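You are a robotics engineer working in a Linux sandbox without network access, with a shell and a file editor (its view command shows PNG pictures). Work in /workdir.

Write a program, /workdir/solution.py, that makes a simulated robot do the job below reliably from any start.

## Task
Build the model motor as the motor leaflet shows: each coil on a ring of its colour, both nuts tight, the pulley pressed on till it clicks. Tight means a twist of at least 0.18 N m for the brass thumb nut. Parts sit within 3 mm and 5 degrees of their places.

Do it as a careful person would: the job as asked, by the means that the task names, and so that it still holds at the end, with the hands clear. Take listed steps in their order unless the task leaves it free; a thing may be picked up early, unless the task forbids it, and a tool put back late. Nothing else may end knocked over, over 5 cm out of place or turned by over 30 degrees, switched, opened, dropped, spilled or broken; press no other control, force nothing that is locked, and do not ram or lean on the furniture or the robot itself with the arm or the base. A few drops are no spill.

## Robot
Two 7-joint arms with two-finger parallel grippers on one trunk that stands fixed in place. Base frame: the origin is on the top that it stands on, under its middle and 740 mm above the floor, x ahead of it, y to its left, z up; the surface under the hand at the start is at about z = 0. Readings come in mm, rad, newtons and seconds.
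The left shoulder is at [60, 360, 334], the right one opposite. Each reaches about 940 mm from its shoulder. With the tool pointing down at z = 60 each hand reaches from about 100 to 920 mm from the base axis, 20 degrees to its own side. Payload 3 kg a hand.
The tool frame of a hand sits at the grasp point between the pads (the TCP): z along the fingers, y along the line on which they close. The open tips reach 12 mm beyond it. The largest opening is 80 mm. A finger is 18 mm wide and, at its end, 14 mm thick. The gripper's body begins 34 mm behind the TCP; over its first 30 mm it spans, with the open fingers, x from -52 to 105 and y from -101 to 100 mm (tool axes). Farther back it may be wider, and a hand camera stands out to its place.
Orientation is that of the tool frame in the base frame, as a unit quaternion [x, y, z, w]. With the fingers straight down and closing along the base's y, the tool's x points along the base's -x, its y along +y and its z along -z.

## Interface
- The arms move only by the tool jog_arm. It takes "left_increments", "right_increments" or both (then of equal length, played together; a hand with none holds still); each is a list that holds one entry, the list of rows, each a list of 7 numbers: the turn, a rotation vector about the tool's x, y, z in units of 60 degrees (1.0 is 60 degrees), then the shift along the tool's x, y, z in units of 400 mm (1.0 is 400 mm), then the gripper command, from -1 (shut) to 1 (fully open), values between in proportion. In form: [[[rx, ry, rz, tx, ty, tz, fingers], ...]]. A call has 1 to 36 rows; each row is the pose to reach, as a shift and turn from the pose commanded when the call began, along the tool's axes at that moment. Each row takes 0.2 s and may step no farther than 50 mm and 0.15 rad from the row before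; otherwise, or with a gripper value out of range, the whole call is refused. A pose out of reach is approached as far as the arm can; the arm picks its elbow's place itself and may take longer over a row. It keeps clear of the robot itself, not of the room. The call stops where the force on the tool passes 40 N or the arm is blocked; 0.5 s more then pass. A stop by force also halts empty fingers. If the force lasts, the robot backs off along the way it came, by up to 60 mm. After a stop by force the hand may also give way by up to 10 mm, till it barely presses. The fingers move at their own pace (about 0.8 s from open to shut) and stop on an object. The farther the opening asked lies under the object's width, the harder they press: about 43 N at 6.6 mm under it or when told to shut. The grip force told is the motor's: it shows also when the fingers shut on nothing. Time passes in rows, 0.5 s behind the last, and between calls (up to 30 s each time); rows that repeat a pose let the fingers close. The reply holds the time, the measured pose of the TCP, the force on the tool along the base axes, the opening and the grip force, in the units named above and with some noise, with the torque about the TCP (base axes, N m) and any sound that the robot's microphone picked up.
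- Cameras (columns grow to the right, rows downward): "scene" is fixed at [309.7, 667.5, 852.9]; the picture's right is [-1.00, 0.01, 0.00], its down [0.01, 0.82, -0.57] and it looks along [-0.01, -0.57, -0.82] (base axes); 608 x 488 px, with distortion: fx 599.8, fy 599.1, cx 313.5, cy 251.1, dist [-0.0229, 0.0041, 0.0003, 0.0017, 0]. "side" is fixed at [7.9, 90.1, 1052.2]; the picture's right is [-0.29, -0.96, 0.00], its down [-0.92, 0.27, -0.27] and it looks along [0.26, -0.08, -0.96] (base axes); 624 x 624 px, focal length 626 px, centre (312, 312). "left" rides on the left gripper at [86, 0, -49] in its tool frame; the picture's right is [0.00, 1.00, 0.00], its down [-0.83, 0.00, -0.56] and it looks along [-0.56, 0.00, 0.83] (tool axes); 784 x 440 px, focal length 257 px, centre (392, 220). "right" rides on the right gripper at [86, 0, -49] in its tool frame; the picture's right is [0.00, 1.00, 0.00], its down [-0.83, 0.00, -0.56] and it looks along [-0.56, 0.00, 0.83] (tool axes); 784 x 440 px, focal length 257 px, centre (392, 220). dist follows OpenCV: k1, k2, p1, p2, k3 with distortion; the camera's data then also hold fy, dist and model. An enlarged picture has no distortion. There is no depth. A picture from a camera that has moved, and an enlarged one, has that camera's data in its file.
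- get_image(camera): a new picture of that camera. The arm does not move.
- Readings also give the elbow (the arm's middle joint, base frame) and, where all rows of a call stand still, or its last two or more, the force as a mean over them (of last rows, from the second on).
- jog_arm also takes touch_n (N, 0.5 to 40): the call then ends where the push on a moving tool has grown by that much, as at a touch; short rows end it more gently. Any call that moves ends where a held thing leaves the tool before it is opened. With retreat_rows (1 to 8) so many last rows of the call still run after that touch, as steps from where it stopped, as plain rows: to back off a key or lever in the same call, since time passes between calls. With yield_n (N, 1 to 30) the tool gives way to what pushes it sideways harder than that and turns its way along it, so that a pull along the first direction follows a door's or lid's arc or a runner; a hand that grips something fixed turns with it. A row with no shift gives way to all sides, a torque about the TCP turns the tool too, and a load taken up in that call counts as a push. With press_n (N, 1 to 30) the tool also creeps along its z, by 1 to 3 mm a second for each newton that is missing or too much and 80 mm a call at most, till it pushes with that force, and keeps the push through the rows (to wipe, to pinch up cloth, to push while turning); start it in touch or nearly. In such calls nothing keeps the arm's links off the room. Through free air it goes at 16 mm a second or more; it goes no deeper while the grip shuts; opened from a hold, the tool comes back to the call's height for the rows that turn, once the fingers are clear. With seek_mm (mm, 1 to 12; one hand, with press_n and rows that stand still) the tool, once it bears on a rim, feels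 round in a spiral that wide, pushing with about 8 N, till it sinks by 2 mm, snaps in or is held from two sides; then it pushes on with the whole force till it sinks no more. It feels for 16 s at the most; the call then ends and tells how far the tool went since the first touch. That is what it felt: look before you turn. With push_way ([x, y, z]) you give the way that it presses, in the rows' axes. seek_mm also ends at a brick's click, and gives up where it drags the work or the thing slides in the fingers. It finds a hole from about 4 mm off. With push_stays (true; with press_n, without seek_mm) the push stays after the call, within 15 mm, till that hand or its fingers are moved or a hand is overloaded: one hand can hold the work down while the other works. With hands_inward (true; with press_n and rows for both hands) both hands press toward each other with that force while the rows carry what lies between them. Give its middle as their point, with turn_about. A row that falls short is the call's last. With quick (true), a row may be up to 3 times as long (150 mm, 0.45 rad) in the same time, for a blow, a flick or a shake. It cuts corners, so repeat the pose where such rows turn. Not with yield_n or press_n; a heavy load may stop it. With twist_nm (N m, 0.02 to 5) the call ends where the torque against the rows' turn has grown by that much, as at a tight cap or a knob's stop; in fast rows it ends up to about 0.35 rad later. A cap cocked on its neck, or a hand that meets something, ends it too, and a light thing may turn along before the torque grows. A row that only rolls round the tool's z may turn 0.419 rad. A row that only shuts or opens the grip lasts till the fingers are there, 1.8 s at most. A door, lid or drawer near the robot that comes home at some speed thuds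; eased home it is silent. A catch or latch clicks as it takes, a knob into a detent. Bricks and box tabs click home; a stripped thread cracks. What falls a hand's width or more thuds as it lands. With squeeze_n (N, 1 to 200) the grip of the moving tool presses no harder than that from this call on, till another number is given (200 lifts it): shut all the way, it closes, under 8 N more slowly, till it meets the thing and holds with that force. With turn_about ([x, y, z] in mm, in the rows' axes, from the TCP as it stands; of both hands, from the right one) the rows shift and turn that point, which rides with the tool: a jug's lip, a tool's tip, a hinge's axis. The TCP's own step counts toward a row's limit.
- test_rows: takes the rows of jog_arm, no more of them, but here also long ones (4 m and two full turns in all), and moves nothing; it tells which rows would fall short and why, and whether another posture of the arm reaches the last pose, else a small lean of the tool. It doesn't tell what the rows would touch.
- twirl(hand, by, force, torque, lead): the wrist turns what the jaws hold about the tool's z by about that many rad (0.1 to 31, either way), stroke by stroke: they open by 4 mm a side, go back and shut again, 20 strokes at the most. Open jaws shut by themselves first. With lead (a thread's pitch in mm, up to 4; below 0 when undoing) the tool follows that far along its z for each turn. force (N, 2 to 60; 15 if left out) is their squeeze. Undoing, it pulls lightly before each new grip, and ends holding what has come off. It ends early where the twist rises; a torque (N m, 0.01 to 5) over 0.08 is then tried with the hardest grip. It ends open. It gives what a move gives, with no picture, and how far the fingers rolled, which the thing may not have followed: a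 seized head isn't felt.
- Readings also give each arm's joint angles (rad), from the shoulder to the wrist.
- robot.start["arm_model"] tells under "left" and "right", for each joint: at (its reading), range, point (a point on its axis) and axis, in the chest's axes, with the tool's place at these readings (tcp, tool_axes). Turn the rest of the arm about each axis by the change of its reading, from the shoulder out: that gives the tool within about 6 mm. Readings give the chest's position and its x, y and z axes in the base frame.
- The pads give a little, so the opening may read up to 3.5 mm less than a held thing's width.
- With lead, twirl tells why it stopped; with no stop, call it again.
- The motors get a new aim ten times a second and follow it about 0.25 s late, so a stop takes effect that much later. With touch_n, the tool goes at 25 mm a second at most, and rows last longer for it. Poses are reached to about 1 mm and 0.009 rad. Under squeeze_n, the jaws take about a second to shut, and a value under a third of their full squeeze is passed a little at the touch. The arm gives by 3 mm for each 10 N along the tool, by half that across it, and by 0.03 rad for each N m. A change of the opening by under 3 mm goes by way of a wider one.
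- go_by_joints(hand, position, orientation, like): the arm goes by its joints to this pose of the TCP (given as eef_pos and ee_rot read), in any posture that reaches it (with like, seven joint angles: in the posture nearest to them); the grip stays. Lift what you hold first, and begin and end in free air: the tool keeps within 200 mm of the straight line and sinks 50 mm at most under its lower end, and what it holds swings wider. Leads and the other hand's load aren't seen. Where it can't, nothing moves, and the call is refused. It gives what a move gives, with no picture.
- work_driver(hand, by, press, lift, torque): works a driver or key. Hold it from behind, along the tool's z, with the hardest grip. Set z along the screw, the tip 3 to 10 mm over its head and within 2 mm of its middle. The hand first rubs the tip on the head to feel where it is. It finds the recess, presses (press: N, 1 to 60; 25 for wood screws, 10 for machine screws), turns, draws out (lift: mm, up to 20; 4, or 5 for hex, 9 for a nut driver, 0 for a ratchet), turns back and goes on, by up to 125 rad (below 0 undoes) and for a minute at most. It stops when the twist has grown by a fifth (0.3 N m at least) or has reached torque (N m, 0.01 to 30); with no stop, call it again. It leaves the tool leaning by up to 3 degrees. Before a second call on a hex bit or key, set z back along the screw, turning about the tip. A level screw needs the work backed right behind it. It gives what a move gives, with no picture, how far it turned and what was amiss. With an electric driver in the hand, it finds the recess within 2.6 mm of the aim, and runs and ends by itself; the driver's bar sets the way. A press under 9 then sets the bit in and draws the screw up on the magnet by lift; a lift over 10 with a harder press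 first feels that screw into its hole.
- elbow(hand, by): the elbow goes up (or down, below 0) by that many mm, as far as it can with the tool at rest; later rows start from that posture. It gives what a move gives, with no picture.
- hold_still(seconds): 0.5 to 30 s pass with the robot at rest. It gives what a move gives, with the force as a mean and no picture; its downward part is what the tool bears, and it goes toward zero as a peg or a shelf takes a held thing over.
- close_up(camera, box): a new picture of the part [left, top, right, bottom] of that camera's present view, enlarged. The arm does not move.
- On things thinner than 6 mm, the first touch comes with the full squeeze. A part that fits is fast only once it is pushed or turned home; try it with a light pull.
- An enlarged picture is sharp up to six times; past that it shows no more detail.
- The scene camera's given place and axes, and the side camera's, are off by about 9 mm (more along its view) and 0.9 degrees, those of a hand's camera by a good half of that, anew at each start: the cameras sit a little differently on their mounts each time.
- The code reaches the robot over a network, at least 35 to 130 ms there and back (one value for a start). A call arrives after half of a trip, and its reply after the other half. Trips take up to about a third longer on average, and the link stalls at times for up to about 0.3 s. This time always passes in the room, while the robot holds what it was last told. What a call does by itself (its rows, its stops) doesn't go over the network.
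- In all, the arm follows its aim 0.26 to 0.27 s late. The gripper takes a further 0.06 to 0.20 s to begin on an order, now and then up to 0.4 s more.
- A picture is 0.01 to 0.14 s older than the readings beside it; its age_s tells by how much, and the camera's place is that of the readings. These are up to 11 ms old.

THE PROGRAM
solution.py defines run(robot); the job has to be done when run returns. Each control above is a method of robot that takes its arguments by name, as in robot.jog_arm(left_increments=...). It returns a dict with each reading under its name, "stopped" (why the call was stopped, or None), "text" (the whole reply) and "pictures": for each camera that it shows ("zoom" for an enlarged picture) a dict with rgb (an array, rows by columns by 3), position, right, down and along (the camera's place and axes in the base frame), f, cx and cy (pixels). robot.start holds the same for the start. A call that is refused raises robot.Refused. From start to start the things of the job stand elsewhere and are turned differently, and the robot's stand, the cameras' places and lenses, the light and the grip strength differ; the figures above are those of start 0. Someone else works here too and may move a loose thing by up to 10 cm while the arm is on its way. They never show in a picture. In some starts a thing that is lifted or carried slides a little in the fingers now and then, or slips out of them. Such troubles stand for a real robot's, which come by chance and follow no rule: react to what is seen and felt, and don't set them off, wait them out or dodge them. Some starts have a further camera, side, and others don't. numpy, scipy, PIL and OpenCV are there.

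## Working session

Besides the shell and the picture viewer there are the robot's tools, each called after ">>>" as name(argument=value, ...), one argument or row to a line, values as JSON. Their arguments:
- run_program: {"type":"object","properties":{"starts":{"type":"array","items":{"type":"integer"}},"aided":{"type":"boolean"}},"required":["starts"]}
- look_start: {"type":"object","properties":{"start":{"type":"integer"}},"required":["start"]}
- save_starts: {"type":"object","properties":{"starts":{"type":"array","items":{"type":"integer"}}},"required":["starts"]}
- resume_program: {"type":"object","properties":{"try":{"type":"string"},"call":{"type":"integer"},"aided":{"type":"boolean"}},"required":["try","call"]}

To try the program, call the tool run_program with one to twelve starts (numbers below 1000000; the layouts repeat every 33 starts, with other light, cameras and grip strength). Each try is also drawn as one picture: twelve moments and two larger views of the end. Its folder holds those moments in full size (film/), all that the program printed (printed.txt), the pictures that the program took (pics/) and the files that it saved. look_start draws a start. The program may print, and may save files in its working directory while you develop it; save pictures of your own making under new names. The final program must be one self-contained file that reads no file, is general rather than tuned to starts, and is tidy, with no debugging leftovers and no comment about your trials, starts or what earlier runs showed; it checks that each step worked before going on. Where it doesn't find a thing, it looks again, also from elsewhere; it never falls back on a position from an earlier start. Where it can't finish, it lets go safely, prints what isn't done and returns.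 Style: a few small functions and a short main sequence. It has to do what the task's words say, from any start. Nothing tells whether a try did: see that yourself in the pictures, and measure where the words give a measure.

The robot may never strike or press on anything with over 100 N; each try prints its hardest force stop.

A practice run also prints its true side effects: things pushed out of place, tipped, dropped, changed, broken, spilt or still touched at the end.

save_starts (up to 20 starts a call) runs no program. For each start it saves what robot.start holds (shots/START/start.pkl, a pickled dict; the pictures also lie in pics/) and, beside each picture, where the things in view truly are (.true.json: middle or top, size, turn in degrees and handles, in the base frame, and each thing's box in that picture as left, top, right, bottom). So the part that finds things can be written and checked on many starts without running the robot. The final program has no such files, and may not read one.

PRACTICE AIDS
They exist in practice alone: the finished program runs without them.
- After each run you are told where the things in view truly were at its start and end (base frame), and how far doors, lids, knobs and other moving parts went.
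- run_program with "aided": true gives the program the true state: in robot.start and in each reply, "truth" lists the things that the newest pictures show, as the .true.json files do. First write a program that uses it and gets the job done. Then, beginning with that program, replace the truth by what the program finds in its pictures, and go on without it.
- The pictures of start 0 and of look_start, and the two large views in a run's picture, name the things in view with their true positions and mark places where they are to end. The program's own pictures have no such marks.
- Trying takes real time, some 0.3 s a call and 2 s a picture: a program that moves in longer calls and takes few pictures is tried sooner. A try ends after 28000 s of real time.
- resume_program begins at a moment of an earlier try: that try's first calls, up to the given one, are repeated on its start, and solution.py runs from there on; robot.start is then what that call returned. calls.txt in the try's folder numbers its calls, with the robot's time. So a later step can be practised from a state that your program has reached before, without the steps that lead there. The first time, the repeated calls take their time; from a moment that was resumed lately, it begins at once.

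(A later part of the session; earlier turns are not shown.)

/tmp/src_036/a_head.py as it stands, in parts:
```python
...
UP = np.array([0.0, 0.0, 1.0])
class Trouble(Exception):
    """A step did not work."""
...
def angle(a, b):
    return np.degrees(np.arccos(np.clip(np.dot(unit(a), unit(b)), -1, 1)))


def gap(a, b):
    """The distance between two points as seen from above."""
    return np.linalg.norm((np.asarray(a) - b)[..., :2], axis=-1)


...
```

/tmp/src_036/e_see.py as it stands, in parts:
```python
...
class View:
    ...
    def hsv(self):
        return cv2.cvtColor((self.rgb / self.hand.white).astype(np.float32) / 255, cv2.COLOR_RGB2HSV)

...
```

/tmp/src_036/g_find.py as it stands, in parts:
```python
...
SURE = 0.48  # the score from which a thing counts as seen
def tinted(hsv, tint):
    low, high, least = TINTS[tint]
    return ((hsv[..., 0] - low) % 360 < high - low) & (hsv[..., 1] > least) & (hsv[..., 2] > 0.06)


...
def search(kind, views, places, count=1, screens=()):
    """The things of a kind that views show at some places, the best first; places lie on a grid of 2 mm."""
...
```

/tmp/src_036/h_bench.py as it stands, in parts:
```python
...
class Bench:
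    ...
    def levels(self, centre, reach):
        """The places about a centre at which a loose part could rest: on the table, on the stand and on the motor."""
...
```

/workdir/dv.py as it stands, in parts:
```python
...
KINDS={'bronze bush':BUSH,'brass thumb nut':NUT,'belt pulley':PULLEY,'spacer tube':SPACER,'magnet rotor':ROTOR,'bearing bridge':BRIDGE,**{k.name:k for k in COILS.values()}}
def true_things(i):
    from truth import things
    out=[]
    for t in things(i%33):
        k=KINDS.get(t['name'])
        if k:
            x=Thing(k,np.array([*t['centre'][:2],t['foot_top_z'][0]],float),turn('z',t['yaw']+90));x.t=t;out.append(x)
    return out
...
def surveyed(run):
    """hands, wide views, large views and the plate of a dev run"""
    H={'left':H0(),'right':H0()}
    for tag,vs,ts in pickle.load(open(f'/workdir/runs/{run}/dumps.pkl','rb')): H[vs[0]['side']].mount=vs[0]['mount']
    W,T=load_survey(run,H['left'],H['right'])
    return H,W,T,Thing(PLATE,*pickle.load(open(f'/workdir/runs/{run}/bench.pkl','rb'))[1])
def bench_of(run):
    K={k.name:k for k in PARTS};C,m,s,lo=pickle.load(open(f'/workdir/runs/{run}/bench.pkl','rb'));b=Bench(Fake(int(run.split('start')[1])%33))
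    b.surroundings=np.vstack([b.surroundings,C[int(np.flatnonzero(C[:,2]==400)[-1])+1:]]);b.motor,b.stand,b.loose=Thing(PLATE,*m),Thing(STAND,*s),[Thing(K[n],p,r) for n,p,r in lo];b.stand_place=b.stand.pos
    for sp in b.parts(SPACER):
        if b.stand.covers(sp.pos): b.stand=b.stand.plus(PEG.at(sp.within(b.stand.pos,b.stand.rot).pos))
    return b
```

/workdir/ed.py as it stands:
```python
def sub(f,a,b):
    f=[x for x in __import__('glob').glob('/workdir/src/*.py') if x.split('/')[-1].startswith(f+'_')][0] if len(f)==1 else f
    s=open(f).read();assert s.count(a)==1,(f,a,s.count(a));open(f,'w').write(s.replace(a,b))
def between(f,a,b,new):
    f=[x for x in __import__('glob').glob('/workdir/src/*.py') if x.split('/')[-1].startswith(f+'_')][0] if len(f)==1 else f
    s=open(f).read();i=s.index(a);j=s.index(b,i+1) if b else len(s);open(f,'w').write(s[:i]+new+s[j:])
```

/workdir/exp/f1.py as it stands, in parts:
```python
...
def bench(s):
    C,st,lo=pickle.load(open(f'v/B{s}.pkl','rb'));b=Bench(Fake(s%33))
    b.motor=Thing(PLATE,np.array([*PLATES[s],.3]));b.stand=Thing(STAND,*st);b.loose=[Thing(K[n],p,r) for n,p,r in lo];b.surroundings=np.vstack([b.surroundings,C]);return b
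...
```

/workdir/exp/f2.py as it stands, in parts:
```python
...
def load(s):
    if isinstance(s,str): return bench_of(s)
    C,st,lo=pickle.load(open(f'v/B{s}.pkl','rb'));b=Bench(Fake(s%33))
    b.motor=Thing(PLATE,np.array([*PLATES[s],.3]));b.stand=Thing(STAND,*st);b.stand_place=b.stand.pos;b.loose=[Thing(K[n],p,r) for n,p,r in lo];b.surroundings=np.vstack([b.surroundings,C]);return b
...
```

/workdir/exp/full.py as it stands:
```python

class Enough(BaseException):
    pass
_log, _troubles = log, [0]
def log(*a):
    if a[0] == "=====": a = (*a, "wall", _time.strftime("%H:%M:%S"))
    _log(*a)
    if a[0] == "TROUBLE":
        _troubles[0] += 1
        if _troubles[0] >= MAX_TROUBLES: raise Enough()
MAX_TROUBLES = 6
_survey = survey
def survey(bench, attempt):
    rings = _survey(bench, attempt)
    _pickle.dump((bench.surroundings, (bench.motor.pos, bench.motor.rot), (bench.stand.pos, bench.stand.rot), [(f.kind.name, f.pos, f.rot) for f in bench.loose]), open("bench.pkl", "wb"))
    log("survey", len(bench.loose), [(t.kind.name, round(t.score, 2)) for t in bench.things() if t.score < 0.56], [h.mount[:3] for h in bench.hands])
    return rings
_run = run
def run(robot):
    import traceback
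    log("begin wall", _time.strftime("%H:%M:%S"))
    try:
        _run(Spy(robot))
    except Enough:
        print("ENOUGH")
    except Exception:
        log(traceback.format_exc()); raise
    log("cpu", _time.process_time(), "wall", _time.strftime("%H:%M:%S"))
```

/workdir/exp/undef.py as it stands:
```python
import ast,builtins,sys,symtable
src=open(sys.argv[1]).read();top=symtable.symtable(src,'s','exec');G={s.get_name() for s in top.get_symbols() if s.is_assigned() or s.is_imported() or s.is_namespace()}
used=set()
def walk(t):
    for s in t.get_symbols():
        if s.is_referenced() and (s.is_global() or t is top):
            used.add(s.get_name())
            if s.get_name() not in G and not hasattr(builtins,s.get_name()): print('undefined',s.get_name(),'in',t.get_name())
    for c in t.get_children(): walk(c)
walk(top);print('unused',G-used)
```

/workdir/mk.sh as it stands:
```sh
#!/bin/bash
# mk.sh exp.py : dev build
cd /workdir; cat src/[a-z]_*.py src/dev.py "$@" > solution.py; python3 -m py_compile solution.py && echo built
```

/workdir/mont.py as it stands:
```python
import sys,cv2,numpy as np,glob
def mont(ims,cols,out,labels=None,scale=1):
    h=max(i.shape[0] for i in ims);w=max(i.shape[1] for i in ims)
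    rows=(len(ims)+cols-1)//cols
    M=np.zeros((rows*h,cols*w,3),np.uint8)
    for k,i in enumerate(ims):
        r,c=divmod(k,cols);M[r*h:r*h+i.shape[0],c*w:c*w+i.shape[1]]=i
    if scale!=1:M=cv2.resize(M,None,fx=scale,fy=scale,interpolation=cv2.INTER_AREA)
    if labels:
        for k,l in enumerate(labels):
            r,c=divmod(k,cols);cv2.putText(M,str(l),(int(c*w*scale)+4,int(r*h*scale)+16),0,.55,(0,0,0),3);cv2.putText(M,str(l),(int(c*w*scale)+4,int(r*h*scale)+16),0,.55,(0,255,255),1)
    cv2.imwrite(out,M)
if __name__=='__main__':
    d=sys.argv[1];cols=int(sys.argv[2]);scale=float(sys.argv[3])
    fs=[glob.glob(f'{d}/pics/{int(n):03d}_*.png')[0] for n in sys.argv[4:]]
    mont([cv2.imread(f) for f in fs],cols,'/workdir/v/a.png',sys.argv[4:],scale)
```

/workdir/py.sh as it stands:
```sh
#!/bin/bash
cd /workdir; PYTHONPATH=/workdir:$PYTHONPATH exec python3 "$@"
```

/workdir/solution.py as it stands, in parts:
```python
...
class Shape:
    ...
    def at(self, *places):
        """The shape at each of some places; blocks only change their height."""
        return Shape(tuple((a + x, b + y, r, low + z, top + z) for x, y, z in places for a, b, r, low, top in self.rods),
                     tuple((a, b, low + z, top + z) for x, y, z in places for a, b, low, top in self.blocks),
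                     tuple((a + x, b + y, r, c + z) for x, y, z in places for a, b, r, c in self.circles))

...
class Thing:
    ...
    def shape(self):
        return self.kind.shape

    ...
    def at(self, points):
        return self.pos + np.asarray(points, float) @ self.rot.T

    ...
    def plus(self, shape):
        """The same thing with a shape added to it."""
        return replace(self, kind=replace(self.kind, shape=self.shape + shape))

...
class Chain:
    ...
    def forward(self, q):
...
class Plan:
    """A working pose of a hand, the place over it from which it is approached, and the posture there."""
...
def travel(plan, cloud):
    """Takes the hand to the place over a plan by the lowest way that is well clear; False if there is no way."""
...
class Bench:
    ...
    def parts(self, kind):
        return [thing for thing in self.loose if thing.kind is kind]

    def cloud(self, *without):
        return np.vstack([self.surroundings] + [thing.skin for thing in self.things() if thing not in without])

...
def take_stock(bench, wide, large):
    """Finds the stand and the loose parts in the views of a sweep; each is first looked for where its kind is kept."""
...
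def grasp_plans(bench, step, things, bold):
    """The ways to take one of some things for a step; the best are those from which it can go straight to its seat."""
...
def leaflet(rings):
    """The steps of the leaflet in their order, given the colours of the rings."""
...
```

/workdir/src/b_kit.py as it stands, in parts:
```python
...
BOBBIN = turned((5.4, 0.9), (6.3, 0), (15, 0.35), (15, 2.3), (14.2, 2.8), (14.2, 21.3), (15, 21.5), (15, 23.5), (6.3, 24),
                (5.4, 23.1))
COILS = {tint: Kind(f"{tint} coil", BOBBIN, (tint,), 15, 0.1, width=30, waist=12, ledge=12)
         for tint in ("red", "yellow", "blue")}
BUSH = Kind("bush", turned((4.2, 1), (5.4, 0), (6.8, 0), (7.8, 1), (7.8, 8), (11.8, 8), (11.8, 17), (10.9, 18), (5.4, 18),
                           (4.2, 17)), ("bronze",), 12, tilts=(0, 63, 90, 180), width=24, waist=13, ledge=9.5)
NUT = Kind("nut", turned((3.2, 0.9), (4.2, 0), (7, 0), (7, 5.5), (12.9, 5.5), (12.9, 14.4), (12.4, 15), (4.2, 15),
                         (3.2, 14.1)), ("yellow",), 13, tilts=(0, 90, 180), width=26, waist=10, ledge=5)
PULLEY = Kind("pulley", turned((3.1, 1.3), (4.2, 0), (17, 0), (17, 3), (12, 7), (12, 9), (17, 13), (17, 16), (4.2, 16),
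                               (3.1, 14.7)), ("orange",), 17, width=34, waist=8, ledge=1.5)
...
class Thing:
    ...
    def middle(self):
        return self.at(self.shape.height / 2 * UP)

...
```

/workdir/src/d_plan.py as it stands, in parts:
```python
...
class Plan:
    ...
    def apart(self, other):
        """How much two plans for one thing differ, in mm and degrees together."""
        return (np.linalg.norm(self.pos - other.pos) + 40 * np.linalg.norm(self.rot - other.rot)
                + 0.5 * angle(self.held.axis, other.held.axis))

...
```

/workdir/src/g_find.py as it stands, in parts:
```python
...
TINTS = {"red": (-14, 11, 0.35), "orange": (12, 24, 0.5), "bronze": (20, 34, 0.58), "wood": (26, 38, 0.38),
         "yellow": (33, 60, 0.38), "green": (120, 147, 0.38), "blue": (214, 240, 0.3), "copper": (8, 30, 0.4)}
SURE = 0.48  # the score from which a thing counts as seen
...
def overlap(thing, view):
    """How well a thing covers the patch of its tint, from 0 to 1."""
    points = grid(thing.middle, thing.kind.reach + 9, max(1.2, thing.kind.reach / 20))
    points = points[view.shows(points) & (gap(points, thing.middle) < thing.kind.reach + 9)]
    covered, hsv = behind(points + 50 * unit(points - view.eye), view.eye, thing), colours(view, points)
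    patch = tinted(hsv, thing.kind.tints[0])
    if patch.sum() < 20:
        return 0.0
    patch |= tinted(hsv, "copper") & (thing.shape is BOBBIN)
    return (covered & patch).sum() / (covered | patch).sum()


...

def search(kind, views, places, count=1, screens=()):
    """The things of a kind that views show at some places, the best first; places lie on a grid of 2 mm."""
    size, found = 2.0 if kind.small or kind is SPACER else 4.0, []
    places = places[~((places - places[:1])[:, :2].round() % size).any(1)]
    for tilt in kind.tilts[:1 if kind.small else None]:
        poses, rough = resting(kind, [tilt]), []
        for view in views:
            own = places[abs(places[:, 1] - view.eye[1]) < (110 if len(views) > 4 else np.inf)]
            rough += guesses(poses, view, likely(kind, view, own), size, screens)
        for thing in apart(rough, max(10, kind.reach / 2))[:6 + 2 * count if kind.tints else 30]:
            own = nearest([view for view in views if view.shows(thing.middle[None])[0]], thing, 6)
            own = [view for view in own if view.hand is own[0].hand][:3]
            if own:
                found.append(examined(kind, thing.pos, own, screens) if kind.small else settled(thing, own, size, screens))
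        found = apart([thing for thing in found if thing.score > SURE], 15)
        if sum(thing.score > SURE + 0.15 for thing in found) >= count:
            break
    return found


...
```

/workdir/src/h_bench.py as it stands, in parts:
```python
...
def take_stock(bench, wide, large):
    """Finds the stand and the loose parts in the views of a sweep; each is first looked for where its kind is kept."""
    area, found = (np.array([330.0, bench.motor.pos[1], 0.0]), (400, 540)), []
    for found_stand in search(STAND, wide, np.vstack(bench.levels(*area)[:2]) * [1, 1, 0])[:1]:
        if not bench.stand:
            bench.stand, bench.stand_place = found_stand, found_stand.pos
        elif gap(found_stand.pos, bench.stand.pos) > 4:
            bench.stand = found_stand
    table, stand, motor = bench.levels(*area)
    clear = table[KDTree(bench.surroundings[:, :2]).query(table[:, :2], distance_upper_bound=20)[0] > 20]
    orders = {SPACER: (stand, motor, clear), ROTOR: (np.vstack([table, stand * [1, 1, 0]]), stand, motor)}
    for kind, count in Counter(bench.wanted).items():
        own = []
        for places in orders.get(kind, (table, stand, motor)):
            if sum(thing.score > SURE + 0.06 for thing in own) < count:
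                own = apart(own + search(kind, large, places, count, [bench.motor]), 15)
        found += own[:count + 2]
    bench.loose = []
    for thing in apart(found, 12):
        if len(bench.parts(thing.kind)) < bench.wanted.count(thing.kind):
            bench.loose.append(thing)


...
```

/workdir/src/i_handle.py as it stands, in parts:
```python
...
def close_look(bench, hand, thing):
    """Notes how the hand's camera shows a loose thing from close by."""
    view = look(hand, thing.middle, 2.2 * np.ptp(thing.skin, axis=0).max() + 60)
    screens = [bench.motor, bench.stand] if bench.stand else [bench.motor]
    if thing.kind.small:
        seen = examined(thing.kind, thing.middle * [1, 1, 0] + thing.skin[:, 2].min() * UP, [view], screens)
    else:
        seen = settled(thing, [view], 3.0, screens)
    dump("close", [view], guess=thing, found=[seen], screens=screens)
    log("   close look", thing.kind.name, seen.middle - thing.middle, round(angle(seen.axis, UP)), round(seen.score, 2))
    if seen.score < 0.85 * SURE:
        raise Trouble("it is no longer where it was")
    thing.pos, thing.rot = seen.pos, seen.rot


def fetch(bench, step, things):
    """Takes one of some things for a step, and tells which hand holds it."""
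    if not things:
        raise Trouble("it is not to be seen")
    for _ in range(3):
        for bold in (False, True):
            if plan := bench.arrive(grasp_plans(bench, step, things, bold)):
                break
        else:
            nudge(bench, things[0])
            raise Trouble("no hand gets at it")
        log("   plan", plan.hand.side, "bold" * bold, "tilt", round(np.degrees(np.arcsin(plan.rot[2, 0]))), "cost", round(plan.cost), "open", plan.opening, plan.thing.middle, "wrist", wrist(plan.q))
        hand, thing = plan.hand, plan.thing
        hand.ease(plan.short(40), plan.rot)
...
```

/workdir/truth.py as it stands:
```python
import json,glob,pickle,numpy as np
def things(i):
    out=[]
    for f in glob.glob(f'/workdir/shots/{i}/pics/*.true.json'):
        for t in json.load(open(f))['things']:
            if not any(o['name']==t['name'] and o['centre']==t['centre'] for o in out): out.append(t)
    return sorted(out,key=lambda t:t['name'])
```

```bash
cd /workdir; cat > /tmp/x.py <<'E'
from ed import *
sub('g','def search(kind, views, places, count=1, screens=()):','def search(kind, views, places, count=1, screens=(), least=SURE):')
sub('g','if thing.score > SURE], 15)','if thing.score > least], 15)')
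sub('g','''    patch |= tinted(hsv, "copper") & (thing.shape is BOBBIN)
''','''    patch |= tinted(hsv, "copper") & (thing.shape is BOBBIN)
    patch |= tinted(hsv, "gleam") & (hsv[:, 2] > 0.85) & covered
''')
sub('g','"copper": (8, 30, 0.4)}','"copper": (8, 30, 0.4),\n         "gleam": (20, 60, 0.18)}')
sub('h','''                own = apart(own + search(kind, large, places, count, [bench.motor]), 15)
''','''                least = SURE if places is motor else 0.7 * SURE
                own = apart(own + search(kind, large, places, count, [bench.motor], least), 15)
''')
sub('i','thing.pos, thing.rot = seen.pos, seen.rot','thing.pos, thing.rot, thing.score = seen.pos, seen.rot, seen.score')
sub('i','''        raise Trouble("it is not to be seen")
''','''        raise Trouble("it is not to be seen")
    things = [thing for thing in things if thing.score > SURE] or things
''')
E
./py.sh /tmp/x.py; cat > /tmp/r6.py <<'E'
from dv import *
import dv, multiprocessing as mp
def one(run):
    H,W,T,P=surveyed(run)
    L=int(run.split('start')[1])%33
    b=bench_of(run); b.motor=P
    table,stand,motor=b.levels(np.array([330.0, P.pos[1], 0.0]), (400, 540))
    tr=true_things(L); out=[]
    for kind in (BUSH,NUT,PULLEY,COILS['red'],COILS['yellow']):
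        for name,pl in (('t',table),('s',stand)):
            for t in search(kind,T,pl,2,[P],0.3):
                d,x=min((gap(t.middle,np.array(x.t['centre'],float)),x.kind.name) for x in tr)
                if d<12 and x!=kind.name: continue
                if d>=12 or t.score<.62: out.append((kind.name,name,round(float(t.score),2),'TRUE' if d<12 else t.middle.round().astype(int).tolist()[:2],round(angle(t.axis,UP))))
    return run,out
if __name__=='__main__':
    with mp.Pool(2) as p:
        for run,out in p.imap(one,['036_start253','036_start265','036_start284','036_start261','035_start249','035_start255','034_start245','029_start202']): print(run,out,flush=True)
E
time ./py.sh /tmp/r6.py
```

```text
036_start253 [('bush', 't', 0.5, 'TRUE', 90), ('bush', 't', 0.31, [335, 124], 0), ('nut', 't', 0.35, [292, 126], 90), ('nut', 't', 0.35, [695, -741], 0), ('nut', 't', 0.35, [694, -716], 90), ('nut', 's', 0.39, [375, -623], 0), ('pulley', 't', 0.31, [196, 29], 90), ('red coil', 't', 0.31, [39, -669], 90), ('yellow coil', 't', 0.34, [335, 116], 90), ('yellow coil', 't', 0.32, [264, 34], 90), ('yellow coil', 't', 0.3, [335, 9], 90), ('yellow coil', 's', 0.38, [373, -621], 90), ('yellow coil', 's', 0.34, [218, -622], 90), ('yellow coil', 's', 0.34, [371, -781], 90), ('yellow coil', 's', 0.32, [284, -784], 0), ('yellow coil', 's', 0.31, [327, -623], 0), ('yellow coil', 's', 0.31, [215, -690], 90)]
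036_start265 [('bush', 't', 0.53, [699, -41], 63), ('bush', 't', 0.38, [-73, 188], 63), ('bush', 't', 0.31, [649, -8], 63), ('bush', 's', 0.34, [300, -180], 180), ('bush', 's', 0.34, [287, -233], 180), ('nut', 't', 0.52, [706, -158], 90), ('nut', 't', 0.33, [389, 464], 90), ('pulley', 't', 0.4, [259, 480], 90), ('red coil', 't', 0.33, [421, -300], 90), ('red coil', 's', 0.47, [328, -278], 90), ('red coil', 's', 0.42, [418, -295], 90), ('red coil', 's', 0.41, [364, -333], 90), ('red coil', 's', 0.37, [382, -247], 90), ('yellow coil', 't', 0.34, [692, -159], 90), ('yellow coil', 't', 0.32, [385, 519], 90), ('yellow coil', 't', 0.31, [385, 567], 90), ('yellow coil', 't', 0.31, [385, 461], 90)]
036_start284 [('bush', 't', 0.54, [668, -53], 63), ('bush', 't', 0.51, [-73, 438], 90), ('bush', 't', 0.34, [259, 473], 90), ('bush', 's', 0.35, [291, -142], 0), ('bush', 's', 0.34, [297, -199], 0), ('nut', 't', 0.5, [738, -124], 90), ('nut', 't', 0.32, [709, 133], 0), ('nut', 't', 0.31, [660, -171], 0), ('pulley', 't', 0.34, [258, 477], 90), ('red coil', 't', 0.42, [396, -358], 90), ('red coil', 't', 0.33, [485, -320], 90), ('red coil', 't', 0.32, [457, -374], 90)]
036_start261 [('bush', 't', 0.53, [664, 43], 63), ('bush', 't', 0.43, [-72, -184], 63), ('bush', 't', 0.43, [-77, -282], 63), ('bush', 't', 0.41, [-73, 236], 63), ('bush', 's', 0.31, [250, -157], 180), ('pulley', 't', 0.42, [259, 584], 90), ('red coil', 't', 0.36, [420, -169], 90), ('red coil', 't', 0.35, [471, -209], 90), ('red coil', 't', 0.34, [430, -254], 90), ('red coil', 's', 0.46, [377, -222], 90)]
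035_start249 [('bush', 't', 0.3, [261, 282], 90), ('bush', 's', 0.34, [306, -357], 180), ('bush', 's', 0.31, [293, -416], 180), ('pulley', 't', 0.36, [257, 287], 90), ('red coil', 's', 0.44, [337, -455], 90), ('red coil', 's', 0.42, [425, -470], 90), ('red coil', 's', 0.41, [375, -508], 90), ('red coil', 's', 0.4, [393, -420], 90)]
035_start255 [('bush', 't', 0.32, [684, -202], 63), ('bush', 't', 0.3, [248, 463], 90), ('bush', 's', 0.31, [256, -224], 180), ('bush', 's', 0.3, [258, -277], 180), ('nut', 't', 0.42, [388, 522], 90), ('nut', 't', 0.38, [388, 409], 90), ('nut', 't', 0.36, [345, 521], 0), ('nut', 't', 0.33, [333, 403], 90), ('nut', 's', 0.32, [400, -197], 180), ('nut', 's', 0.3, [245, -376], 90), ('pulley', 't', 0.37, [259, 422], 90), ('red coil', 't', 0.42, [422, -429], 90), ('red coil', 't', 0.4, [428, -367], 90), ('red coil', 't', 0.39, [355, -425], 90), ('red coil', 's', 0.43, [359, -361], 90), ('red coil', 's', 0.41, [427, -370], 90), ('yellow coil', 't', 0.4, [385, 520], 90), ('yellow coil', 't', 0.33, [385, 408], 90), ('yellow coil', 's', 0.31, [401, -202], 90), ('yellow coil', 's', 0.31, [403, -310], 90)]
034_start245 [('bush', 't', 0.32, [263, 289], 90), ('bush', 's', 0.36, [278, -344], 180), ('bush', 's', 0.34, [282, -398], 180), ('bush', 's', 0.32, [418, -317], 63), ('nut', 't', 0.4, [345, 377], 90), ('nut', 't', 0.35, [721, -61], 0), ('nut', 't', 0.33, [388, 374], 90), ('pulley', 't', 0.39, [255, 284], 90), ('pulley', 't', 0.32, [556, 0], 90), ('red coil', 't', 0.4, [373, -525], 90), ('red coil', 't', 0.39, [435, -542], 90), ('red coil', 't', 0.34, [451, -481], 90), ('red coil', 's', 0.43, [391, -463], 90), ('red coil', 's', 0.4, [447, -479], 90), ('yellow coil', 't', 0.37, [384, 370], 90), ('yellow coil', 't', 0.35, [343, 375], 90)]
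029_start202 [('bush', 't', 0.32, [256, 581], 90), ('bush', 't', 0.3, [247, 620], 90), ('nut', 't', 0.53, [689, -73], 0), ('pulley', 't', 0.34, [253, 588], 90), ('red coil', 't', 0.43, [328, -229], 90), ('red coil', 't', 0.38, [416, -206], 90), ('red coil', 't', 0.38, [386, -259], 90), ('red coil', 's', 0.43, [413, -200], 90), ('red coil', 's', 0.4, [354, -175], 90), ('yellow coil', 't', 0.36, [680, -73], 90)]
real	1m6.341s
user	2m6.356s
sys	0m0.304s
```

```bash
cd /workdir; cat > /tmp/x.py <<'E'
from ed import *
sub('h','least = SURE if places is motor else 0.7 * SURE','least = SURE if places is motor else 0.85 * SURE')
sub('h','area, found = (np.array([330.0, bench.motor.pos[1], 0.0]), (400, 540)), []','area, found = (bench.motor.pos - [20, 0, 0], (340, 560)), []')
E
./py.sh /tmp/x.py; cat > /tmp/r7.py <<'E'
from dv import *
from truth import things
for L in range(33):
    T=things(L); P=[t['centre'] for t in T if t['name'] in KINDS]; P=np.array(P)
    lf=[t['centre'] for t in T if 'leaflet' in t['name'] and 'motor' in t['name']]
    print(L,P.min(0)[:2],P.max(0)[:2],lf[0][:2] if lf else None, end=' | ' if L%2==0 else '\n')
print()
for f in sorted(glob.glob('/workdir/runs/0[23]*/bench.pkl')):
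    L=int(f.split('start')[1].split('/')[0])%33; print((L,*pickle.load(open(f,'rb'))[1][0][:2].round().astype(int).tolist()),end=' ')
E
./py.sh /tmp/r7.py
```

```text
0 [ 172. -303.] [493. 396.] [595.0, 53.0] | 1 [  97. -302.] [533. 367.] None
2 [  48. -415.] [454. 302.] None | 3 [ 117. -231.] [463. 461.] [602.0, 174.0]
4 [ 140. -237.] [498. 518.] [598.0, 105.0] | 5 [  67. -354.] [558. 382.] [580.0, -17.0]
6 [ 141. -349.] [454. 391.] [592.0, 85.0] | 7 [  40. -471.] [442. 267.] [593.0, -40.0]
8 [  96. -341.] [572. 332.] [598.0, -72.0] | 9 [ 100. -456.] [480. 274.] [597.0, -74.0]
10 [ 132. -253.] [448. 432.] [596.0, 103.0] | 11 [   4. -400.] [445. 254.] [547.0, -27.0]
12 [  97. -417.] [435. 286.] [569.0, -58.0] | 13 [  91. -450.] [450. 301.] None
14 [  56. -504.] [469. 172.] [602.0, -173.0] | 15 [ 140. -418.] [501. 261.] [609.0, -66.0]
16 [ 127. -497.] [461. 145.] [588.0, -159.0] | 17 [  65. -479.] [614. 126.] [592.0, -213.0]
18 [  92. -485.] [467. 187.] [602.0, -175.0] | 19 [  82. -198.] [435. 576.] [576.0, 227.0]
20 [ 162. -346.] [504. 409.] None | 21 [  90. -575.] [450.  89.] [611.0, -314.0]
22 [  18. -761.] [417. -53.] [550.0, -457.0] | 23 [  52. -446.] [482. 290.] [596.0, -50.0]
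24 [ 108. -394.] [519. 311.] [589.0, -64.0] | 25 [  38. -471.] [459. 283.] [612.0, -93.0]
26 [  86. -374.] [539. 416.] [546.0, -4.0] | 27 [ 116. -445.] [539. 299.] [572.0, -44.0]
28 [ 153. -429.] [540. 260.] [596.0, -164.0] | 29 [ -13. -349.] [571. 306.] None
30 [ 144. -226.] [538. 457.] [583.0, 179.0] | 31 [ 120. -327.] [450. 366.] None
32 [  97. -426.] [457. 284.] [602.0, -95.0] | 
(1, 314, 31) (6, 314, 29) (8, 315, 31) (29, 264, -20) (31, 315, 29) (5, 314, 29) (6, 315, 31) (19, 314, 230) (20, 314, 29) (22, 265, -420) (31, 314, 29) (2, 314, -70) (4, 314, 130) (10, 315, 81) (11, 264, -20) (12, 315, -70) (13, 315, -71) (14, 314, -170) (15, 315, -71) (16, 314, -169) (17, 315, -171) (18, 315, -168) (23, 315, -72) (24, 315, -21) (25, 314, -70) (26, 265, 31) (27, 314, -70) (22, 265, -420) (28, 314, -69) (30, 316, 129) (32, 315, -69) (1, 315, 31) (20, 316, 31) 
```

```bash
cd /workdir; cat > /tmp/x.py <<'E'
from ed import *
sub('h','(bench.motor.pos - [20, 0, 0], (340, 560)), []','(bench.motor.pos, (346, 540)), []')
E
./py.sh /tmp/x.py; sed -i 's/^MAX_TROUBLES = 6/MAX_TROUBLES = 8/' exp/full.py; ./mk.sh exp/full.py; python3 exp/undef.py solution.py; cat > /tmp/r8.py <<'E'
from dv import *
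run='036_start253'
H,W,T,P=surveyed(run); b=bench_of(run); b.motor=P; take_stock(b,W,T); print([(t.kind.name,round(t.score,2)) for t in b.loose],len(b.loose))
steps=leaflet(['red','yellow','blue']*2)
t=time.time(); p=grasp_plans(b,steps[1],b.parts(steps[1].kind),False); print(len(p),p[0].cost,time.time()-t)
h=b.hands[1]; h.q=np.array([-1.68, 0.23, 1.44, 2.86, 2.4, -0.34, 0.74]); (h.pos,),(h.rot,),_,_=h.chain.forward(h.q[None]); h.width=18
def go(pos,rot,q,s): print('go',pos.round(),s); h.pos,h.rot,h.q=pos,rot,q; return True
h.go=go
gq=np.array([-1.64, -0.01, -0.07, 2.56, 0.09, 1.42, 0.07]); (gp,),(gr,),_,_=h.chain.forward(gq[None])
for s in steps[:7]: b.motor=b.motor.plus(s.kind.shape.at(s.seat))
print(travel(Plan(h,gp,gr,gp,q=gq),b.cloud()))
E
./py.sh /tmp/r8.py | cut -c1-400
```

```text
built
unused set()
[('red coil', np.float64(0.89)), ('nut', np.float64(0.89)), ('yellow coil', np.float64(0.86)), ('bridge', np.float64(0.85)), ('red coil', np.float64(0.83)), ('yellow coil', np.float64(0.83)), ('blue coil', np.float64(0.81)), ('blue coil', np.float64(0.78)), ('nut', np.float64(0.77)), ('bush', np.float64(0.76)), ('rotor', np.float64(0.73)), ('pulley', np.float64(0.72)), ('spacer', np.float64(0.72))
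400 19.06479451999784 3.45532488822937
   poor route right [ 242.37 -455.71   90.04] [  39.68 -629.44  173.76] [] [-1.68, 0.23, 1.44, 2.86, 2.4, -0.34, 0.74] [-1.64, -0.01, -0.07, 2.56, 0.09, 1.42, 0.07]
   RETREAT right [ 242.37 -455.71   90.04] [ 230.63 -562.83  155.94] 3
go [ 231. -563.  156.] True
go [ 370. -563.  156.] True
go [ 336. -581.  158.] True
go [ 302. -600.  160.] True
go [ 235. -637.  165.] True
go [ 137. -633.  169.] True
go [  40. -629.  174.] True
True
```

>>> run_program(
  starts=[265,253,264,267,271,285],
)

```text
start 265: the program ran to its end; ended at 1598 s after 1279 calls; force stops 0; side effects: none; picture: runs/037_start265/film.png
truly, at the start (base frame, mm): red coil middle [97.0, 182.0, 12.0], turned 55.0 degrees; yellow coil middle [288.0, 271.0, 12.0], turned 32.0 degrees; blue coil middle [149.0, 32.0, 12.0], turned -26.0 degrees; red coil middle [180.0, 242.0, 12.0], turned -52.0 degrees; yellow coil middle [287.0, 189.0, 12.0], turned 68.0 degrees; blue coil middle [253.0, 367.0, 12.0], turned -75.0 degrees; spacer tube middle [269.0, -302.0, 50.0], turned -105.0 degrees; spacer tube middle [417.0, -201.0, 50.0], turned -105.0 degrees; bronze bush middle [145.0, -193.0, 9.0], turned -179.0 degrees; magnet rotor middle [372.0, -288.0, 56.0], turned -105.0 degrees; bearing bridge middle [457.0, 197.0, 5.0], turned -95.0 degrees; bronze bush middle [299.0, -101.0, 9.0], turned -88.0 degrees; brass thumb nut middle [376.0, 168.0, 8.0], turned 170.0 degrees; brass thumb nut middle [533.0, 323.0, 8.0], turned -128.0 degrees; belt pulley middle [199.0, 156.0, 8.0], turned 7.0 degrees; motor leaflet middle [607.0, 43.0, 133.0], turned -88.0 degrees
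truly, at the end (base frame, mm): yellow coil middle [359.0, 30.0, 32.0], turned 32.0 degrees; blue coil middle [337.0, 68.0, 32.0], turned -101.0 degrees; red coil middle [337.0, -8.0, 32.0], turned -12.0 degrees; yellow coil middle [271.0, 31.0, 32.0], turned 27.0 degrees; blue coil middle [293.0, -7.0, 32.0], turned -90.0 degrees; spacer tube middle [313.0, -56.0, 50.0], turned -127.0 degrees; spacer tube middle [314.0, 116.0, 50.0], turned -128.0 degrees; magnet rotor middle [314.0, 30.0, 66.0], turned -90.0 degrees; bearing bridge middle [314.0, 31.0, 85.0], turned -90.0 degrees; bronze bush middle [314.0, 30.0, 91.0], turned 90.0 degrees; brass thumb nut middle [314.0, -56.0, 97.0], turned 97.0 degrees; brass thumb nut middle [315.0, 116.0, 97.0], turned 72.0 degrees; belt pulley middle [314.0, 30.0, 114.0], turned -8.0 degrees; blue knurled nut middle [175.0, -754.0, 91.0], turned -90.0 degrees; blue knurled nut middle [175.0, -846.0, 91.0], turned -90.0 degrees; processor fan middle [175.0, -800.0, 73.0], turned -90.0 degrees
putting on the bridge, attempt 1: no hand gets at it
putting on the bridge, attempt 2: it slipped out of the fingers
putting on the bush, attempt 1: the hand did not get all the way
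putting on the bush, attempt 2: the fingers did not close on it
putting on the bush, attempt 3: it does not go on
putting on the bush, attempt 4: it slipped out of the fingers
The motor is built.

start 253: the program ran to its end; ended at 1345 s after 995 calls; force stops 0; side effects: none; picture: runs/037_start253/film.png
truly, at the start (base frame, mm): red coil middle [140.0, -65.0, 12.0], turned -44.0 degrees; yellow coil middle [135.0, -517.0, 12.0], turned -63.0 degrees; blue coil middle [305.0, -198.0, 12.0], turned -33.0 degrees; red coil middle [351.0, -53.0, 12.0], turned 127.0 degrees; yellow coil middle [279.0, -122.0, 12.0], turned -137.0 degrees; blue coil middle [18.0, -228.0, 12.0], turned 145.0 degrees; spacer tube middle [224.0, -761.0, 50.0], turned -93.0 degrees; spacer tube middle [349.0, -632.0, 50.0], turned -93.0 degrees; bronze bush middle [369.0, -432.0, 9.0], turned 58.0 degrees; magnet rotor middle [40.0, -625.0, 52.0], turned 102.0 degrees; bearing bridge middle [389.0, -232.0, 5.0], turned -90.0 degrees; bronze bush middle [417.0, -486.0, 12.0], turned -115.0 degrees; brass thumb nut middle [71.0, -194.0, 8.0], turned 89.0 degrees; brass thumb nut middle [383.0, -470.0, 8.0], turned 75.0 degrees; belt pulley middle [231.0, -258.0, 8.0], turned -84.0 degrees; motor leaflet middle [550.0, -457.0, 133.0], turned -94.0 degrees
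truly, at the end (base frame, mm): red coil middle [243.0, -381.0, 32.0], turned 61.0 degrees; yellow coil middle [222.0, -419.0, 32.0], turned 12.0 degrees; blue coil middle [287.0, -380.0, 32.0], turned 29.0 degrees; red coil middle [288.0, -457.0, 32.0], turned -143.0 degrees; yellow coil middle [310.0, -419.0, 32.0], turned -32.0 degrees; blue coil middle [243.0, -457.0, 32.0], turned 15.0 degrees; spacer tube middle [265.0, -333.0, 50.0], turned 27.0 degrees; spacer tube middle [265.0, -504.0, 50.0], turned -93.0 degrees; bronze bush middle [265.0, -419.0, 21.0], turned 57.0 degrees; magnet rotor middle [265.0, -419.0, 66.0], turned -153.0 degrees; bearing bridge middle [265.0, -419.0, 85.0], turned 90.0 degrees; bronze bush middle [265.0, -419.0, 91.0], turned 15.0 degrees; brass thumb nut middle [265.0, -333.0, 97.0], turned 14.0 degrees; brass thumb nut middle [266.0, -505.0, 97.0], turned 18.0 degrees; belt pulley middle [265.0, -419.0, 114.0], turned -114.0 degrees; rotor stand middle [293.0, -703.0, 17.0], turned -93.0 degrees
tightening the nut, attempt 1: no hand gets at it
The motor is built.

start 264: the program ran to its end; ended at 1118 s after 904 calls; force stops 0; side effects: none; picture: runs/037_start264/film.png
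truly, at the start (base frame, mm): red coil middle [493.0, 323.0, 12.0], turned -106.0 degrees; yellow coil middle [172.0, 171.0, 12.0], turned -48.0 degrees; blue coil middle [297.0, 331.0, 12.0], turned 114.0 degrees; red coil middle [259.0, 221.0, 12.0], turned -152.0 degrees; yellow coil middle [462.0, 393.0, 12.0], turned -53.0 degrees; blue coil middle [237.0, 322.0, 12.0], turned -76.0 degrees; spacer tube middle [251.0, -303.0, 50.0], turned -84.0 degrees; spacer tube middle [354.0, -155.0, 50.0], turned -84.0 degrees; bronze bush middle [460.0, -228.0, 9.0], turned 97.0 degrees; magnet rotor middle [342.0, -253.0, 56.0], turned -84.0 degrees; bearing bridge middle [435.0, 255.0, 5.0], turned -90.0 degrees; bronze bush middle [192.0, -99.0, 9.0], turned 91.0 degrees; brass thumb nut middle [197.0, 35.0, 8.0], turned -42.0 degrees; brass thumb nut middle [436.0, 1.0, 8.0], turned -90.0 degrees; belt pulley middle [251.0, 396.0, 8.0], turned 7.0 degrees; motor leaflet middle [595.0, 54.0, 133.0], turned -86.0 degrees
truly, at the end (base frame, mm): red coil middle [291.0, 67.0, 32.0], turned -153.0 degrees; yellow coil middle [355.0, 29.0, 32.0], turned -151.0 degrees; blue coil middle [334.0, 66.0, 32.0], turned 67.0 degrees; red coil middle [333.0, -9.0, 32.0], turned -74.0 degrees; yellow coil middle [268.0, 29.0, 32.0], turned -92.0 degrees; blue coil middle [289.0, -8.0, 32.0], turned -77.0 degrees; spacer tube middle [310.0, -57.0, 50.0], turned 7.0 degrees; spacer tube middle [314.0, 115.0, 50.0], turned -120.0 degrees; bronze bush middle [311.0, 29.0, 91.0], turned -177.0 degrees; magnet rotor middle [311.0, 29.0, 66.0], turned -84.0 degrees; bearing bridge middle [311.0, 30.0, 85.0], turned -91.0 degrees; bronze bush middle [311.0, 29.0, 21.0], turned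 133.0 degrees; brass thumb nut middle [310.0, -57.0, 97.0], turned -98.0 degrees; brass thumb nut middle [313.0, 115.0, 97.0], turned -99.0 degrees; belt pulley middle [311.0, 29.0, 114.0], turned 126.0 degrees; blue knurled nut middle [175.0, -754.0, 91.0], turned -90.0 degrees
putting on the red coil, attempt 1: it is no longer where it was
putting on the bridge, attempt 1: it slipped out of the fingers
putting on the bush, attempt 1: it slipped out of the fingers
The motor is built.

start 267: the program ran to its end; ended at 987 s after 798 calls; force stops 0; side effects: none; picture: runs/037_start267/film.png
truly, at the start (base frame, mm): red coil middle [296.0, 386.0, 12.0], turned 160.0 degrees; yellow coil middle [312.0, 322.0, 12.0], turned -169.0 degrees; blue coil middle [178.0, 57.0, 12.0], turned 147.0 degrees; red coil middle [117.0, 191.0, 12.0], turned -128.0 degrees; yellow coil middle [189.0, 241.0, 12.0], turned -161.0 degrees; blue coil middle [428.0, 357.0, 12.0], turned -179.0 degrees; spacer tube middle [205.0, -166.0, 50.0], turned -89.0 degrees; spacer tube middle [321.0, -28.0, 50.0], turned -89.0 degrees; bronze bush middle [463.0, -126.0, 9.0], turned 137.0 degrees; magnet rotor middle [301.0, -124.0, 56.0], turned -89.0 degrees; bearing bridge middle [451.0, 169.0, 5.0], turned 97.0 degrees; bronze bush middle [377.0, -231.0, 9.0], turned -73.0 degrees; brass thumb nut middle [366.0, 366.0, 8.0], turned 149.0 degrees; brass thumb nut middle [243.0, 403.0, 8.0], turned 111.0 degrees; belt pulley middle [278.0, 461.0, 8.0], turned -90.0 degrees; motor leaflet middle [602.0, 174.0, 133.0], turned -92.0 degrees
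truly, at the end (base frame, mm): red coil middle [336.0, 90.0, 32.0], turned -157.0 degrees; yellow coil middle [358.0, 128.0, 32.0], turned -168.0 degrees; blue coil middle [335.0, 166.0, 32.0], turned 102.0 degrees; red coil middle [292.0, 166.0, 32.0], turned -99.0 degrees; yellow coil middle [270.0, 129.0, 32.0], turned 154.0 degrees; blue coil middle [292.0, 90.0, 32.0], turned -60.0 degrees; spacer tube middle [314.0, 43.0, 50.0], turned -46.0 degrees; spacer tube middle [314.0, 214.0, 50.0], turned -92.0 degrees; bronze bush middle [314.0, 128.0, 21.0], turned 124.0 degrees; magnet rotor middle [314.0, 129.0, 66.0], turned -74.0 degrees; bearing bridge middle [313.0, 128.0, 85.0], turned -90.0 degrees; bronze bush middle [314.0, 129.0, 91.0], turned -15.0 degrees; brass thumb nut middle [314.0, 214.0, 97.0], turned 124.0 degrees; brass thumb nut middle [314.0, 42.0, 97.0], turned 138.0 degrees; belt pulley middle [314.0, 129.0, 114.0], turned 15.0 degrees; blue knurled nut middle [175.0, -746.0, 91.0], turned -90.0 degrees
putting on the bridge, attempt 1: no hand gets at it
The motor is built.

start 271: the program ran to its end; ended at 1093 s after 863 calls; force stops 0; side effects: none; picture: runs/037_start271/film.png
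truly, at the start (base frame, mm): red coil middle [210.0, 267.0, 12.0], turned 141.0 degrees; yellow coil middle [97.0, -31.0, 12.0], turned 18.0 degrees; blue coil middle [336.0, 149.0, 12.0], turned 15.0 degrees; red coil middle [279.0, 83.0, 12.0], turned -42.0 degrees; yellow coil middle [40.0, 145.0, 12.0], turned 153.0 degrees; blue coil middle [179.0, -64.0, 12.0], turned 56.0 degrees; spacer tube middle [279.0, -420.0, 50.0], turned -88.0 degrees; spacer tube middle [391.0, -279.0, 50.0], turned -88.0 degrees; bronze bush middle [369.0, -471.0, 12.0], turned -176.0 degrees; magnet rotor middle [373.0, -376.0, 56.0], turned -88.0 degrees; bearing bridge middle [442.0, 148.0, 5.0], turned -91.0 degrees; bronze bush middle [196.0, -240.0, 9.0], turned -69.0 degrees; brass thumb nut middle [216.0, 107.0, 8.0], turned 152.0 degrees; brass thumb nut middle [299.0, 217.0, 8.0], turned 180.0 degrees; belt pulley middle [129.0, 42.0, 8.0], turned 151.0 degrees; motor leaflet middle [593.0, -40.0, 133.0], turned -93.0 degrees
truly, at the end (base frame, mm): red coil middle [336.0, -109.0, 32.0], turned -162.0 degrees; yellow coil middle [270.0, -70.0, 32.0], turned 48.0 degrees; blue coil middle [338.0, -32.0, 32.0], turned -30.0 degrees; red coil middle [293.0, -32.0, 32.0], turned 2.0 degrees; yellow coil middle [359.0, -70.0, 32.0], turned 106.0 degrees; blue coil middle [293.0, -108.0, 32.0], turned 58.0 degrees; spacer tube middle [314.0, -155.0, 50.0], turned 149.0 degrees; spacer tube middle [316.0, 16.0, 50.0], turned -28.0 degrees; bronze bush middle [316.0, -70.0, 91.0], turned 104.0 degrees; magnet rotor middle [316.0, -70.0, 66.0], turned -75.0 degrees; bearing bridge middle [315.0, -71.0, 85.0], turned -91.0 degrees; bronze bush middle [315.0, -70.0, 21.0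], turned -135.0 degrees; brass thumb nut middle [314.0, -156.0, 97.0], turned 64.0 degrees; brass thumb nut middle [315.0, 16.0, 97.0], turned 152.0 degrees; belt pulley middle [316.0, -70.0, 114.0], turned 135.0 degrees; blue knurled nut middle [175.0, -854.0, 91.0], turned -90.0 degrees
putting on the bush, attempt 1: it does not look the same twice
putting on the nut, attempt 1: it is no longer where it was
The motor is built.

start 285: the program ran to its end; ended at 862 s after 686 calls; force stops 0; side effects: none; picture: runs/037_start285/film.png
truly, at the start (base frame, mm): red coil middle [289.0, -39.0, 12.0], turned 80.0 degrees; yellow coil middle [112.0, -135.0, 12.0], turned -24.0 degrees; blue coil middle [90.0, 27.0, 12.0], turned -15.0 degrees; red coil middle [416.0, 70.0, 12.0], turned 13.0 degrees; yellow coil middle [173.0, -162.0, 12.0], turned 2.0 degrees; blue coil middle [301.0, 89.0, 12.0], turned 156.0 degrees; spacer tube middle [200.0, -575.0, 50.0], turned -103.0 degrees; spacer tube middle [345.0, -469.0, 50.0], turned -103.0 degrees; bronze bush middle [157.0, -206.0, 9.0], turned -94.0 degrees; magnet rotor middle [303.0, -557.0, 56.0], turned -103.0 degrees; bearing bridge middle [450.0, -161.0, 5.0], turned -84.0 degrees; bronze bush middle [422.0, -314.0, 9.0], turned -61.0 degrees; brass thumb nut middle [322.0, -91.0, 8.0], turned -164.0 degrees; brass thumb nut middle [429.0, -15.0, 8.0], turned -116.0 degrees; belt pulley middle [232.0, 14.0, 8.0], turned -3.0 degrees; rotor stand middle [278.0, -529.0, 17.0], turned -103.0 degrees
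truly, at the end (base frame, mm): red coil middle [293.0, -231.0, 32.0], turned 48.0 degrees; yellow coil middle [358.0, -270.0, 32.0], turned 20.0 degrees; blue coil middle [293.0, -307.0, 32.0], turned 104.0 degrees; red coil middle [336.0, -307.0, 32.0], turned 148.0 degrees; yellow coil middle [271.0, -269.0, 32.0], turned -28.0 degrees; blue coil middle [336.0, -231.0, 32.0], turned -146.0 degrees; spacer tube middle [314.0, -355.0, 50.0], turned -88.0 degrees; spacer tube middle [315.0, -184.0, 50.0], turned -43.0 degrees; bronze bush middle [314.0, -270.0, 91.0], turned -109.0 degrees; magnet rotor middle [314.0, -270.0, 66.0], turned -58.0 degrees; bearing bridge middle [314.0, -270.0, 85.0], turned -90.0 degrees; bronze bush middle [314.0, -269.0, 21.0], turned -76.0 degrees; brass thumb nut middle [314.0, -355.0, 97.0], turned -161.0 degrees; brass thumb nut middle [315.0, -183.0, 97.0], turned -173.0 degrees; belt pulley middle [314.0, -270.0, 114.0], turned -4.0 degrees; new processor middle [245.0, -895.0, 21.0], turned -90.0 degrees
The motor is built.
```

```bash
cd /workdir; grep -v '^  #' runs/037_start265/log.txt | cut -c1-200 | awk '/===== bridge/,/===== nut/'
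```

```text
===== bridge 404 wall 06:54:16
   nudge left [445.7  75.5  14.5] [0.0, 0.0, -1.0] [ 11.9 129.5   0. ]
TROUBLE no hand gets at it 
   plan left  tilt 0 cost 22 open 42.0 [468.9 318.7   5. ] wrist 0
   close look bridge [ 0.1 -0.2 -0. ] 0 0.81
TROUBLE it slipped out of the fingers 
   plan right  tilt 0 cost 36 open 42.0 [416.9 147.5   5. ] wrist 0
   close look bridge [-0.2 -0.4  0. ] 0 0.79
   in hand [-0.5 -0.   0.2] [-0.  -0.   0.1] [0.7, 0.79, 0.7] at [44.4 -0.  13.4]
   motor [315.2  31.   -0.2] [-0.  -0.3  0. ] -0.09 0.84
   depth [-0.2  0.4  0. ]
   motor [314.8  30.8  -0.2] [-0.5 -0.1 -0. ] -0.08 0.77
   sits [-0.1  0.4  0.6] 0.3 0.77 0.78
===== bush 564 wall 06:57:21
   plan left  tilt 30 cost 42 open 34.0 [ 299.6 -100.7    9. ] wrist 0
   close look bush [-0.6  1.4  0. ] 180 0.74
   plan left  tilt -30 cost 523 open 34.0 [299.  -99.3   9. ] wrist 0
   close look bush [1.5 0.5 0. ] 180 0.63
TROUBLE the hand did not get all the way 
   plan left  tilt 30 cost 43 open 34.0 [ 299.5 -100.6    9. ] wrist 0
   close look bush [-1.1  3.  -0. ] 0 0.66
TROUBLE the fingers did not close on it 
   plan left  tilt 30 cost 41 open 34.0 [ 300.3 -101.6    9. ] wrist 0
   close look bush [-0.6  1.2  0. ] 180 0.74
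   plan right  tilt -30 cost 540 open 34.0 [ 299.7 -100.4    9. ] wrist 1
   close look bush [-0.8 -1.2  0. ] 180 0.61
   poor route right [ 297.5 -103.   107. ] [ 151.3 -109.5  102.3] [] [1.8, 0.02, -0.89, 2.74, 2.6, 0.14, -2.72] [-0.94, 1.25, 1.29, 2.79, 2.32, -0.28, -1.02]
   poor route right [ 297.5 -103.   107. ] [ 91.3 -49.5 102.3] [] [1.8, 0.02, -0.89, 2.74, 2.6, 0.14, -2.72] [-0.56, 0.96, 1.33, 2.84, 2.39, 0.14, -0.77]
   close look bush [-7.5 -8.2 -0. ] 90 0.51
   poor route right [  93.9 -107.4  101.6] [ 150. -750.  380.] [] [-0.59, 1.35, 1.24, 2.63, 2.46, -0.56, -1.34] [-1.4, -0.49, 0.05, 2.44, 0.03, 1.19, -1.37]
   RETREAT right [  93.9 -107.4  101.6] [128.1 -55.1 125.8] 0
   poor route right [127.7 -55.1 126.1] [ 150. -750.  380.] [1429, 658, 221, 182] [-0.75, 0.95, 1.48, 2.87, 2.33, 0.07, -0.63] [-1.4, -0.49, 0.05, 2.44, 0.03, 1.19, -1.37]
   plan left  tilt -30 cost 230 open 34.0 [  80.2 -110.9   11.8] wrist 0
   close look bush [ 1.6 -2.4 -0. ] 90 0.8
   poor route left [  77.6 -115.9  106.4] [150. 750. 380.] [316, 96, 316, 316, 316, 316, 276] [1.05, 0.48, 0.58, 2.1, -0.52, 1.19, -3.26] [-1.4, -0.49, 0.05, 2.43, 0.03, 1.19, -1.37]
   poor route right [ 149.6 -750.1  379.8] [  79.1 -111.7  105.7] [1190, 1190] [-1.41, -0.49, 0.06, 2.43, 0.03, 1.2, -1.36] [0.77, 0.1, 0.27, 2.79, -2.4, -0.35, -2.3]
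   plan right  tilt 15 cost 392 open 34.0 [  81.9 -113.3   11.8] wrist -1
   close look bush [-1.4 -1.7  0. ] 90 0.82
   close look bush [-6.7 10.4 -0. ] 90 0.83
   poor route right [  78.5 -113.4  101.8] [ 150. -750.  380.] [] [-0.19, 0.84, 0.62, 2.67, -2.47, -0.5, -2.92] [-1.4, -0.49, 0.05, 2.44, 0.03, 1.19, -1.37]
   RETREAT right [  78.5 -113.4  101.8] [ 269.8 -100.   145.4] 0
   poor route right [  78.5 -113.4  101.8] [ 150. -750.  380.] [] [-0.19, 0.84, 0.62, 2.67, -2.47, -0.5, -2.92] [-1.3, -0.49, -0.04, 2.44, -0.02, 1.19, -0.02]
   RETREAT right [  78.5 -113.4  101.8] [ 378.7 -199.8  184.3] 0
   poor route right [  78.5 -113.4  101.8] [ 150. -750.  380.] [] [-0.19, 0.84, 0.62, 2.67, -2.47, -0.5, -2.92] [-1.45, -0.49, 0.1, 2.44, 0.05, 1.19, 1.23]
   RETREAT right [  78.5 -113.4  101.8] [ 377.1 -323.   223.8] 0
   RETREAT right [  78.5 -113.4  101.8] [ 375.7 -447.   262.7] 0
   poor route right [  78.  -113.2  141.4] [ 150. -750.  380.] [] [-0.26, 0.72, 0.74, 2.73, -2.46, -0.57, -2.83] [-1.4, -0.49, 0.05, 2.44, 0.03, 1.19, -1.37]
   RETREAT right [  78.  -113.2  141.4] [ 262.8 -598.4  341.6] 0
   plan left  tilt 0 cost 398 open 34.0 [  71.5 -103.2   11.8] wrist 0
   close look bush [ 0.4  0.3 -0. ] 90 0.81
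   close look bush [2.  1.6 0. ] 63 0.73
   plan right  tilt 0 cost 224 open 34.0 [437.5 292.6  10.9] wrist 0
   close look bush [-0.2  0.6 -0. ] 63 0.76
   close look bush [ 0.3 -0.5  0. ] 0 0.81
TROUBLE it does not go on 
   plan right  tilt 30 cost 33 open 34.0 [435.7 291.3   9. ] wrist 0
   close look bush [ 0.1 -0.5  0. ] 0 0.77
TROUBLE it slipped out of the fingers 
   plan left  tilt 30 cost 34 open 34.0 [435.9 290.8   9. ] wrist 0
   close look bush [-0.3  0.3  0. ] 0 0.78
   in hand [-0.   0.7 -0.4] [-0.2  0.1 -0.1] [0.72, 0.72, 0.58] at [-10.7   0.7  21.7]
   motor [314.9  30.8  -0.1] [-0.3  0.  -0. ] -0.11 0.77
   depth [ 0.4 -0.1  0.5]
   motor [314.9  30.4  -0.1] [-0.1 -0.3 -0. ] -0.1 0.76
   sits [ 0.5 -0.2  0.2] 0.3 0.74 0.74
===== nut 1045 wall 07:13:13
```

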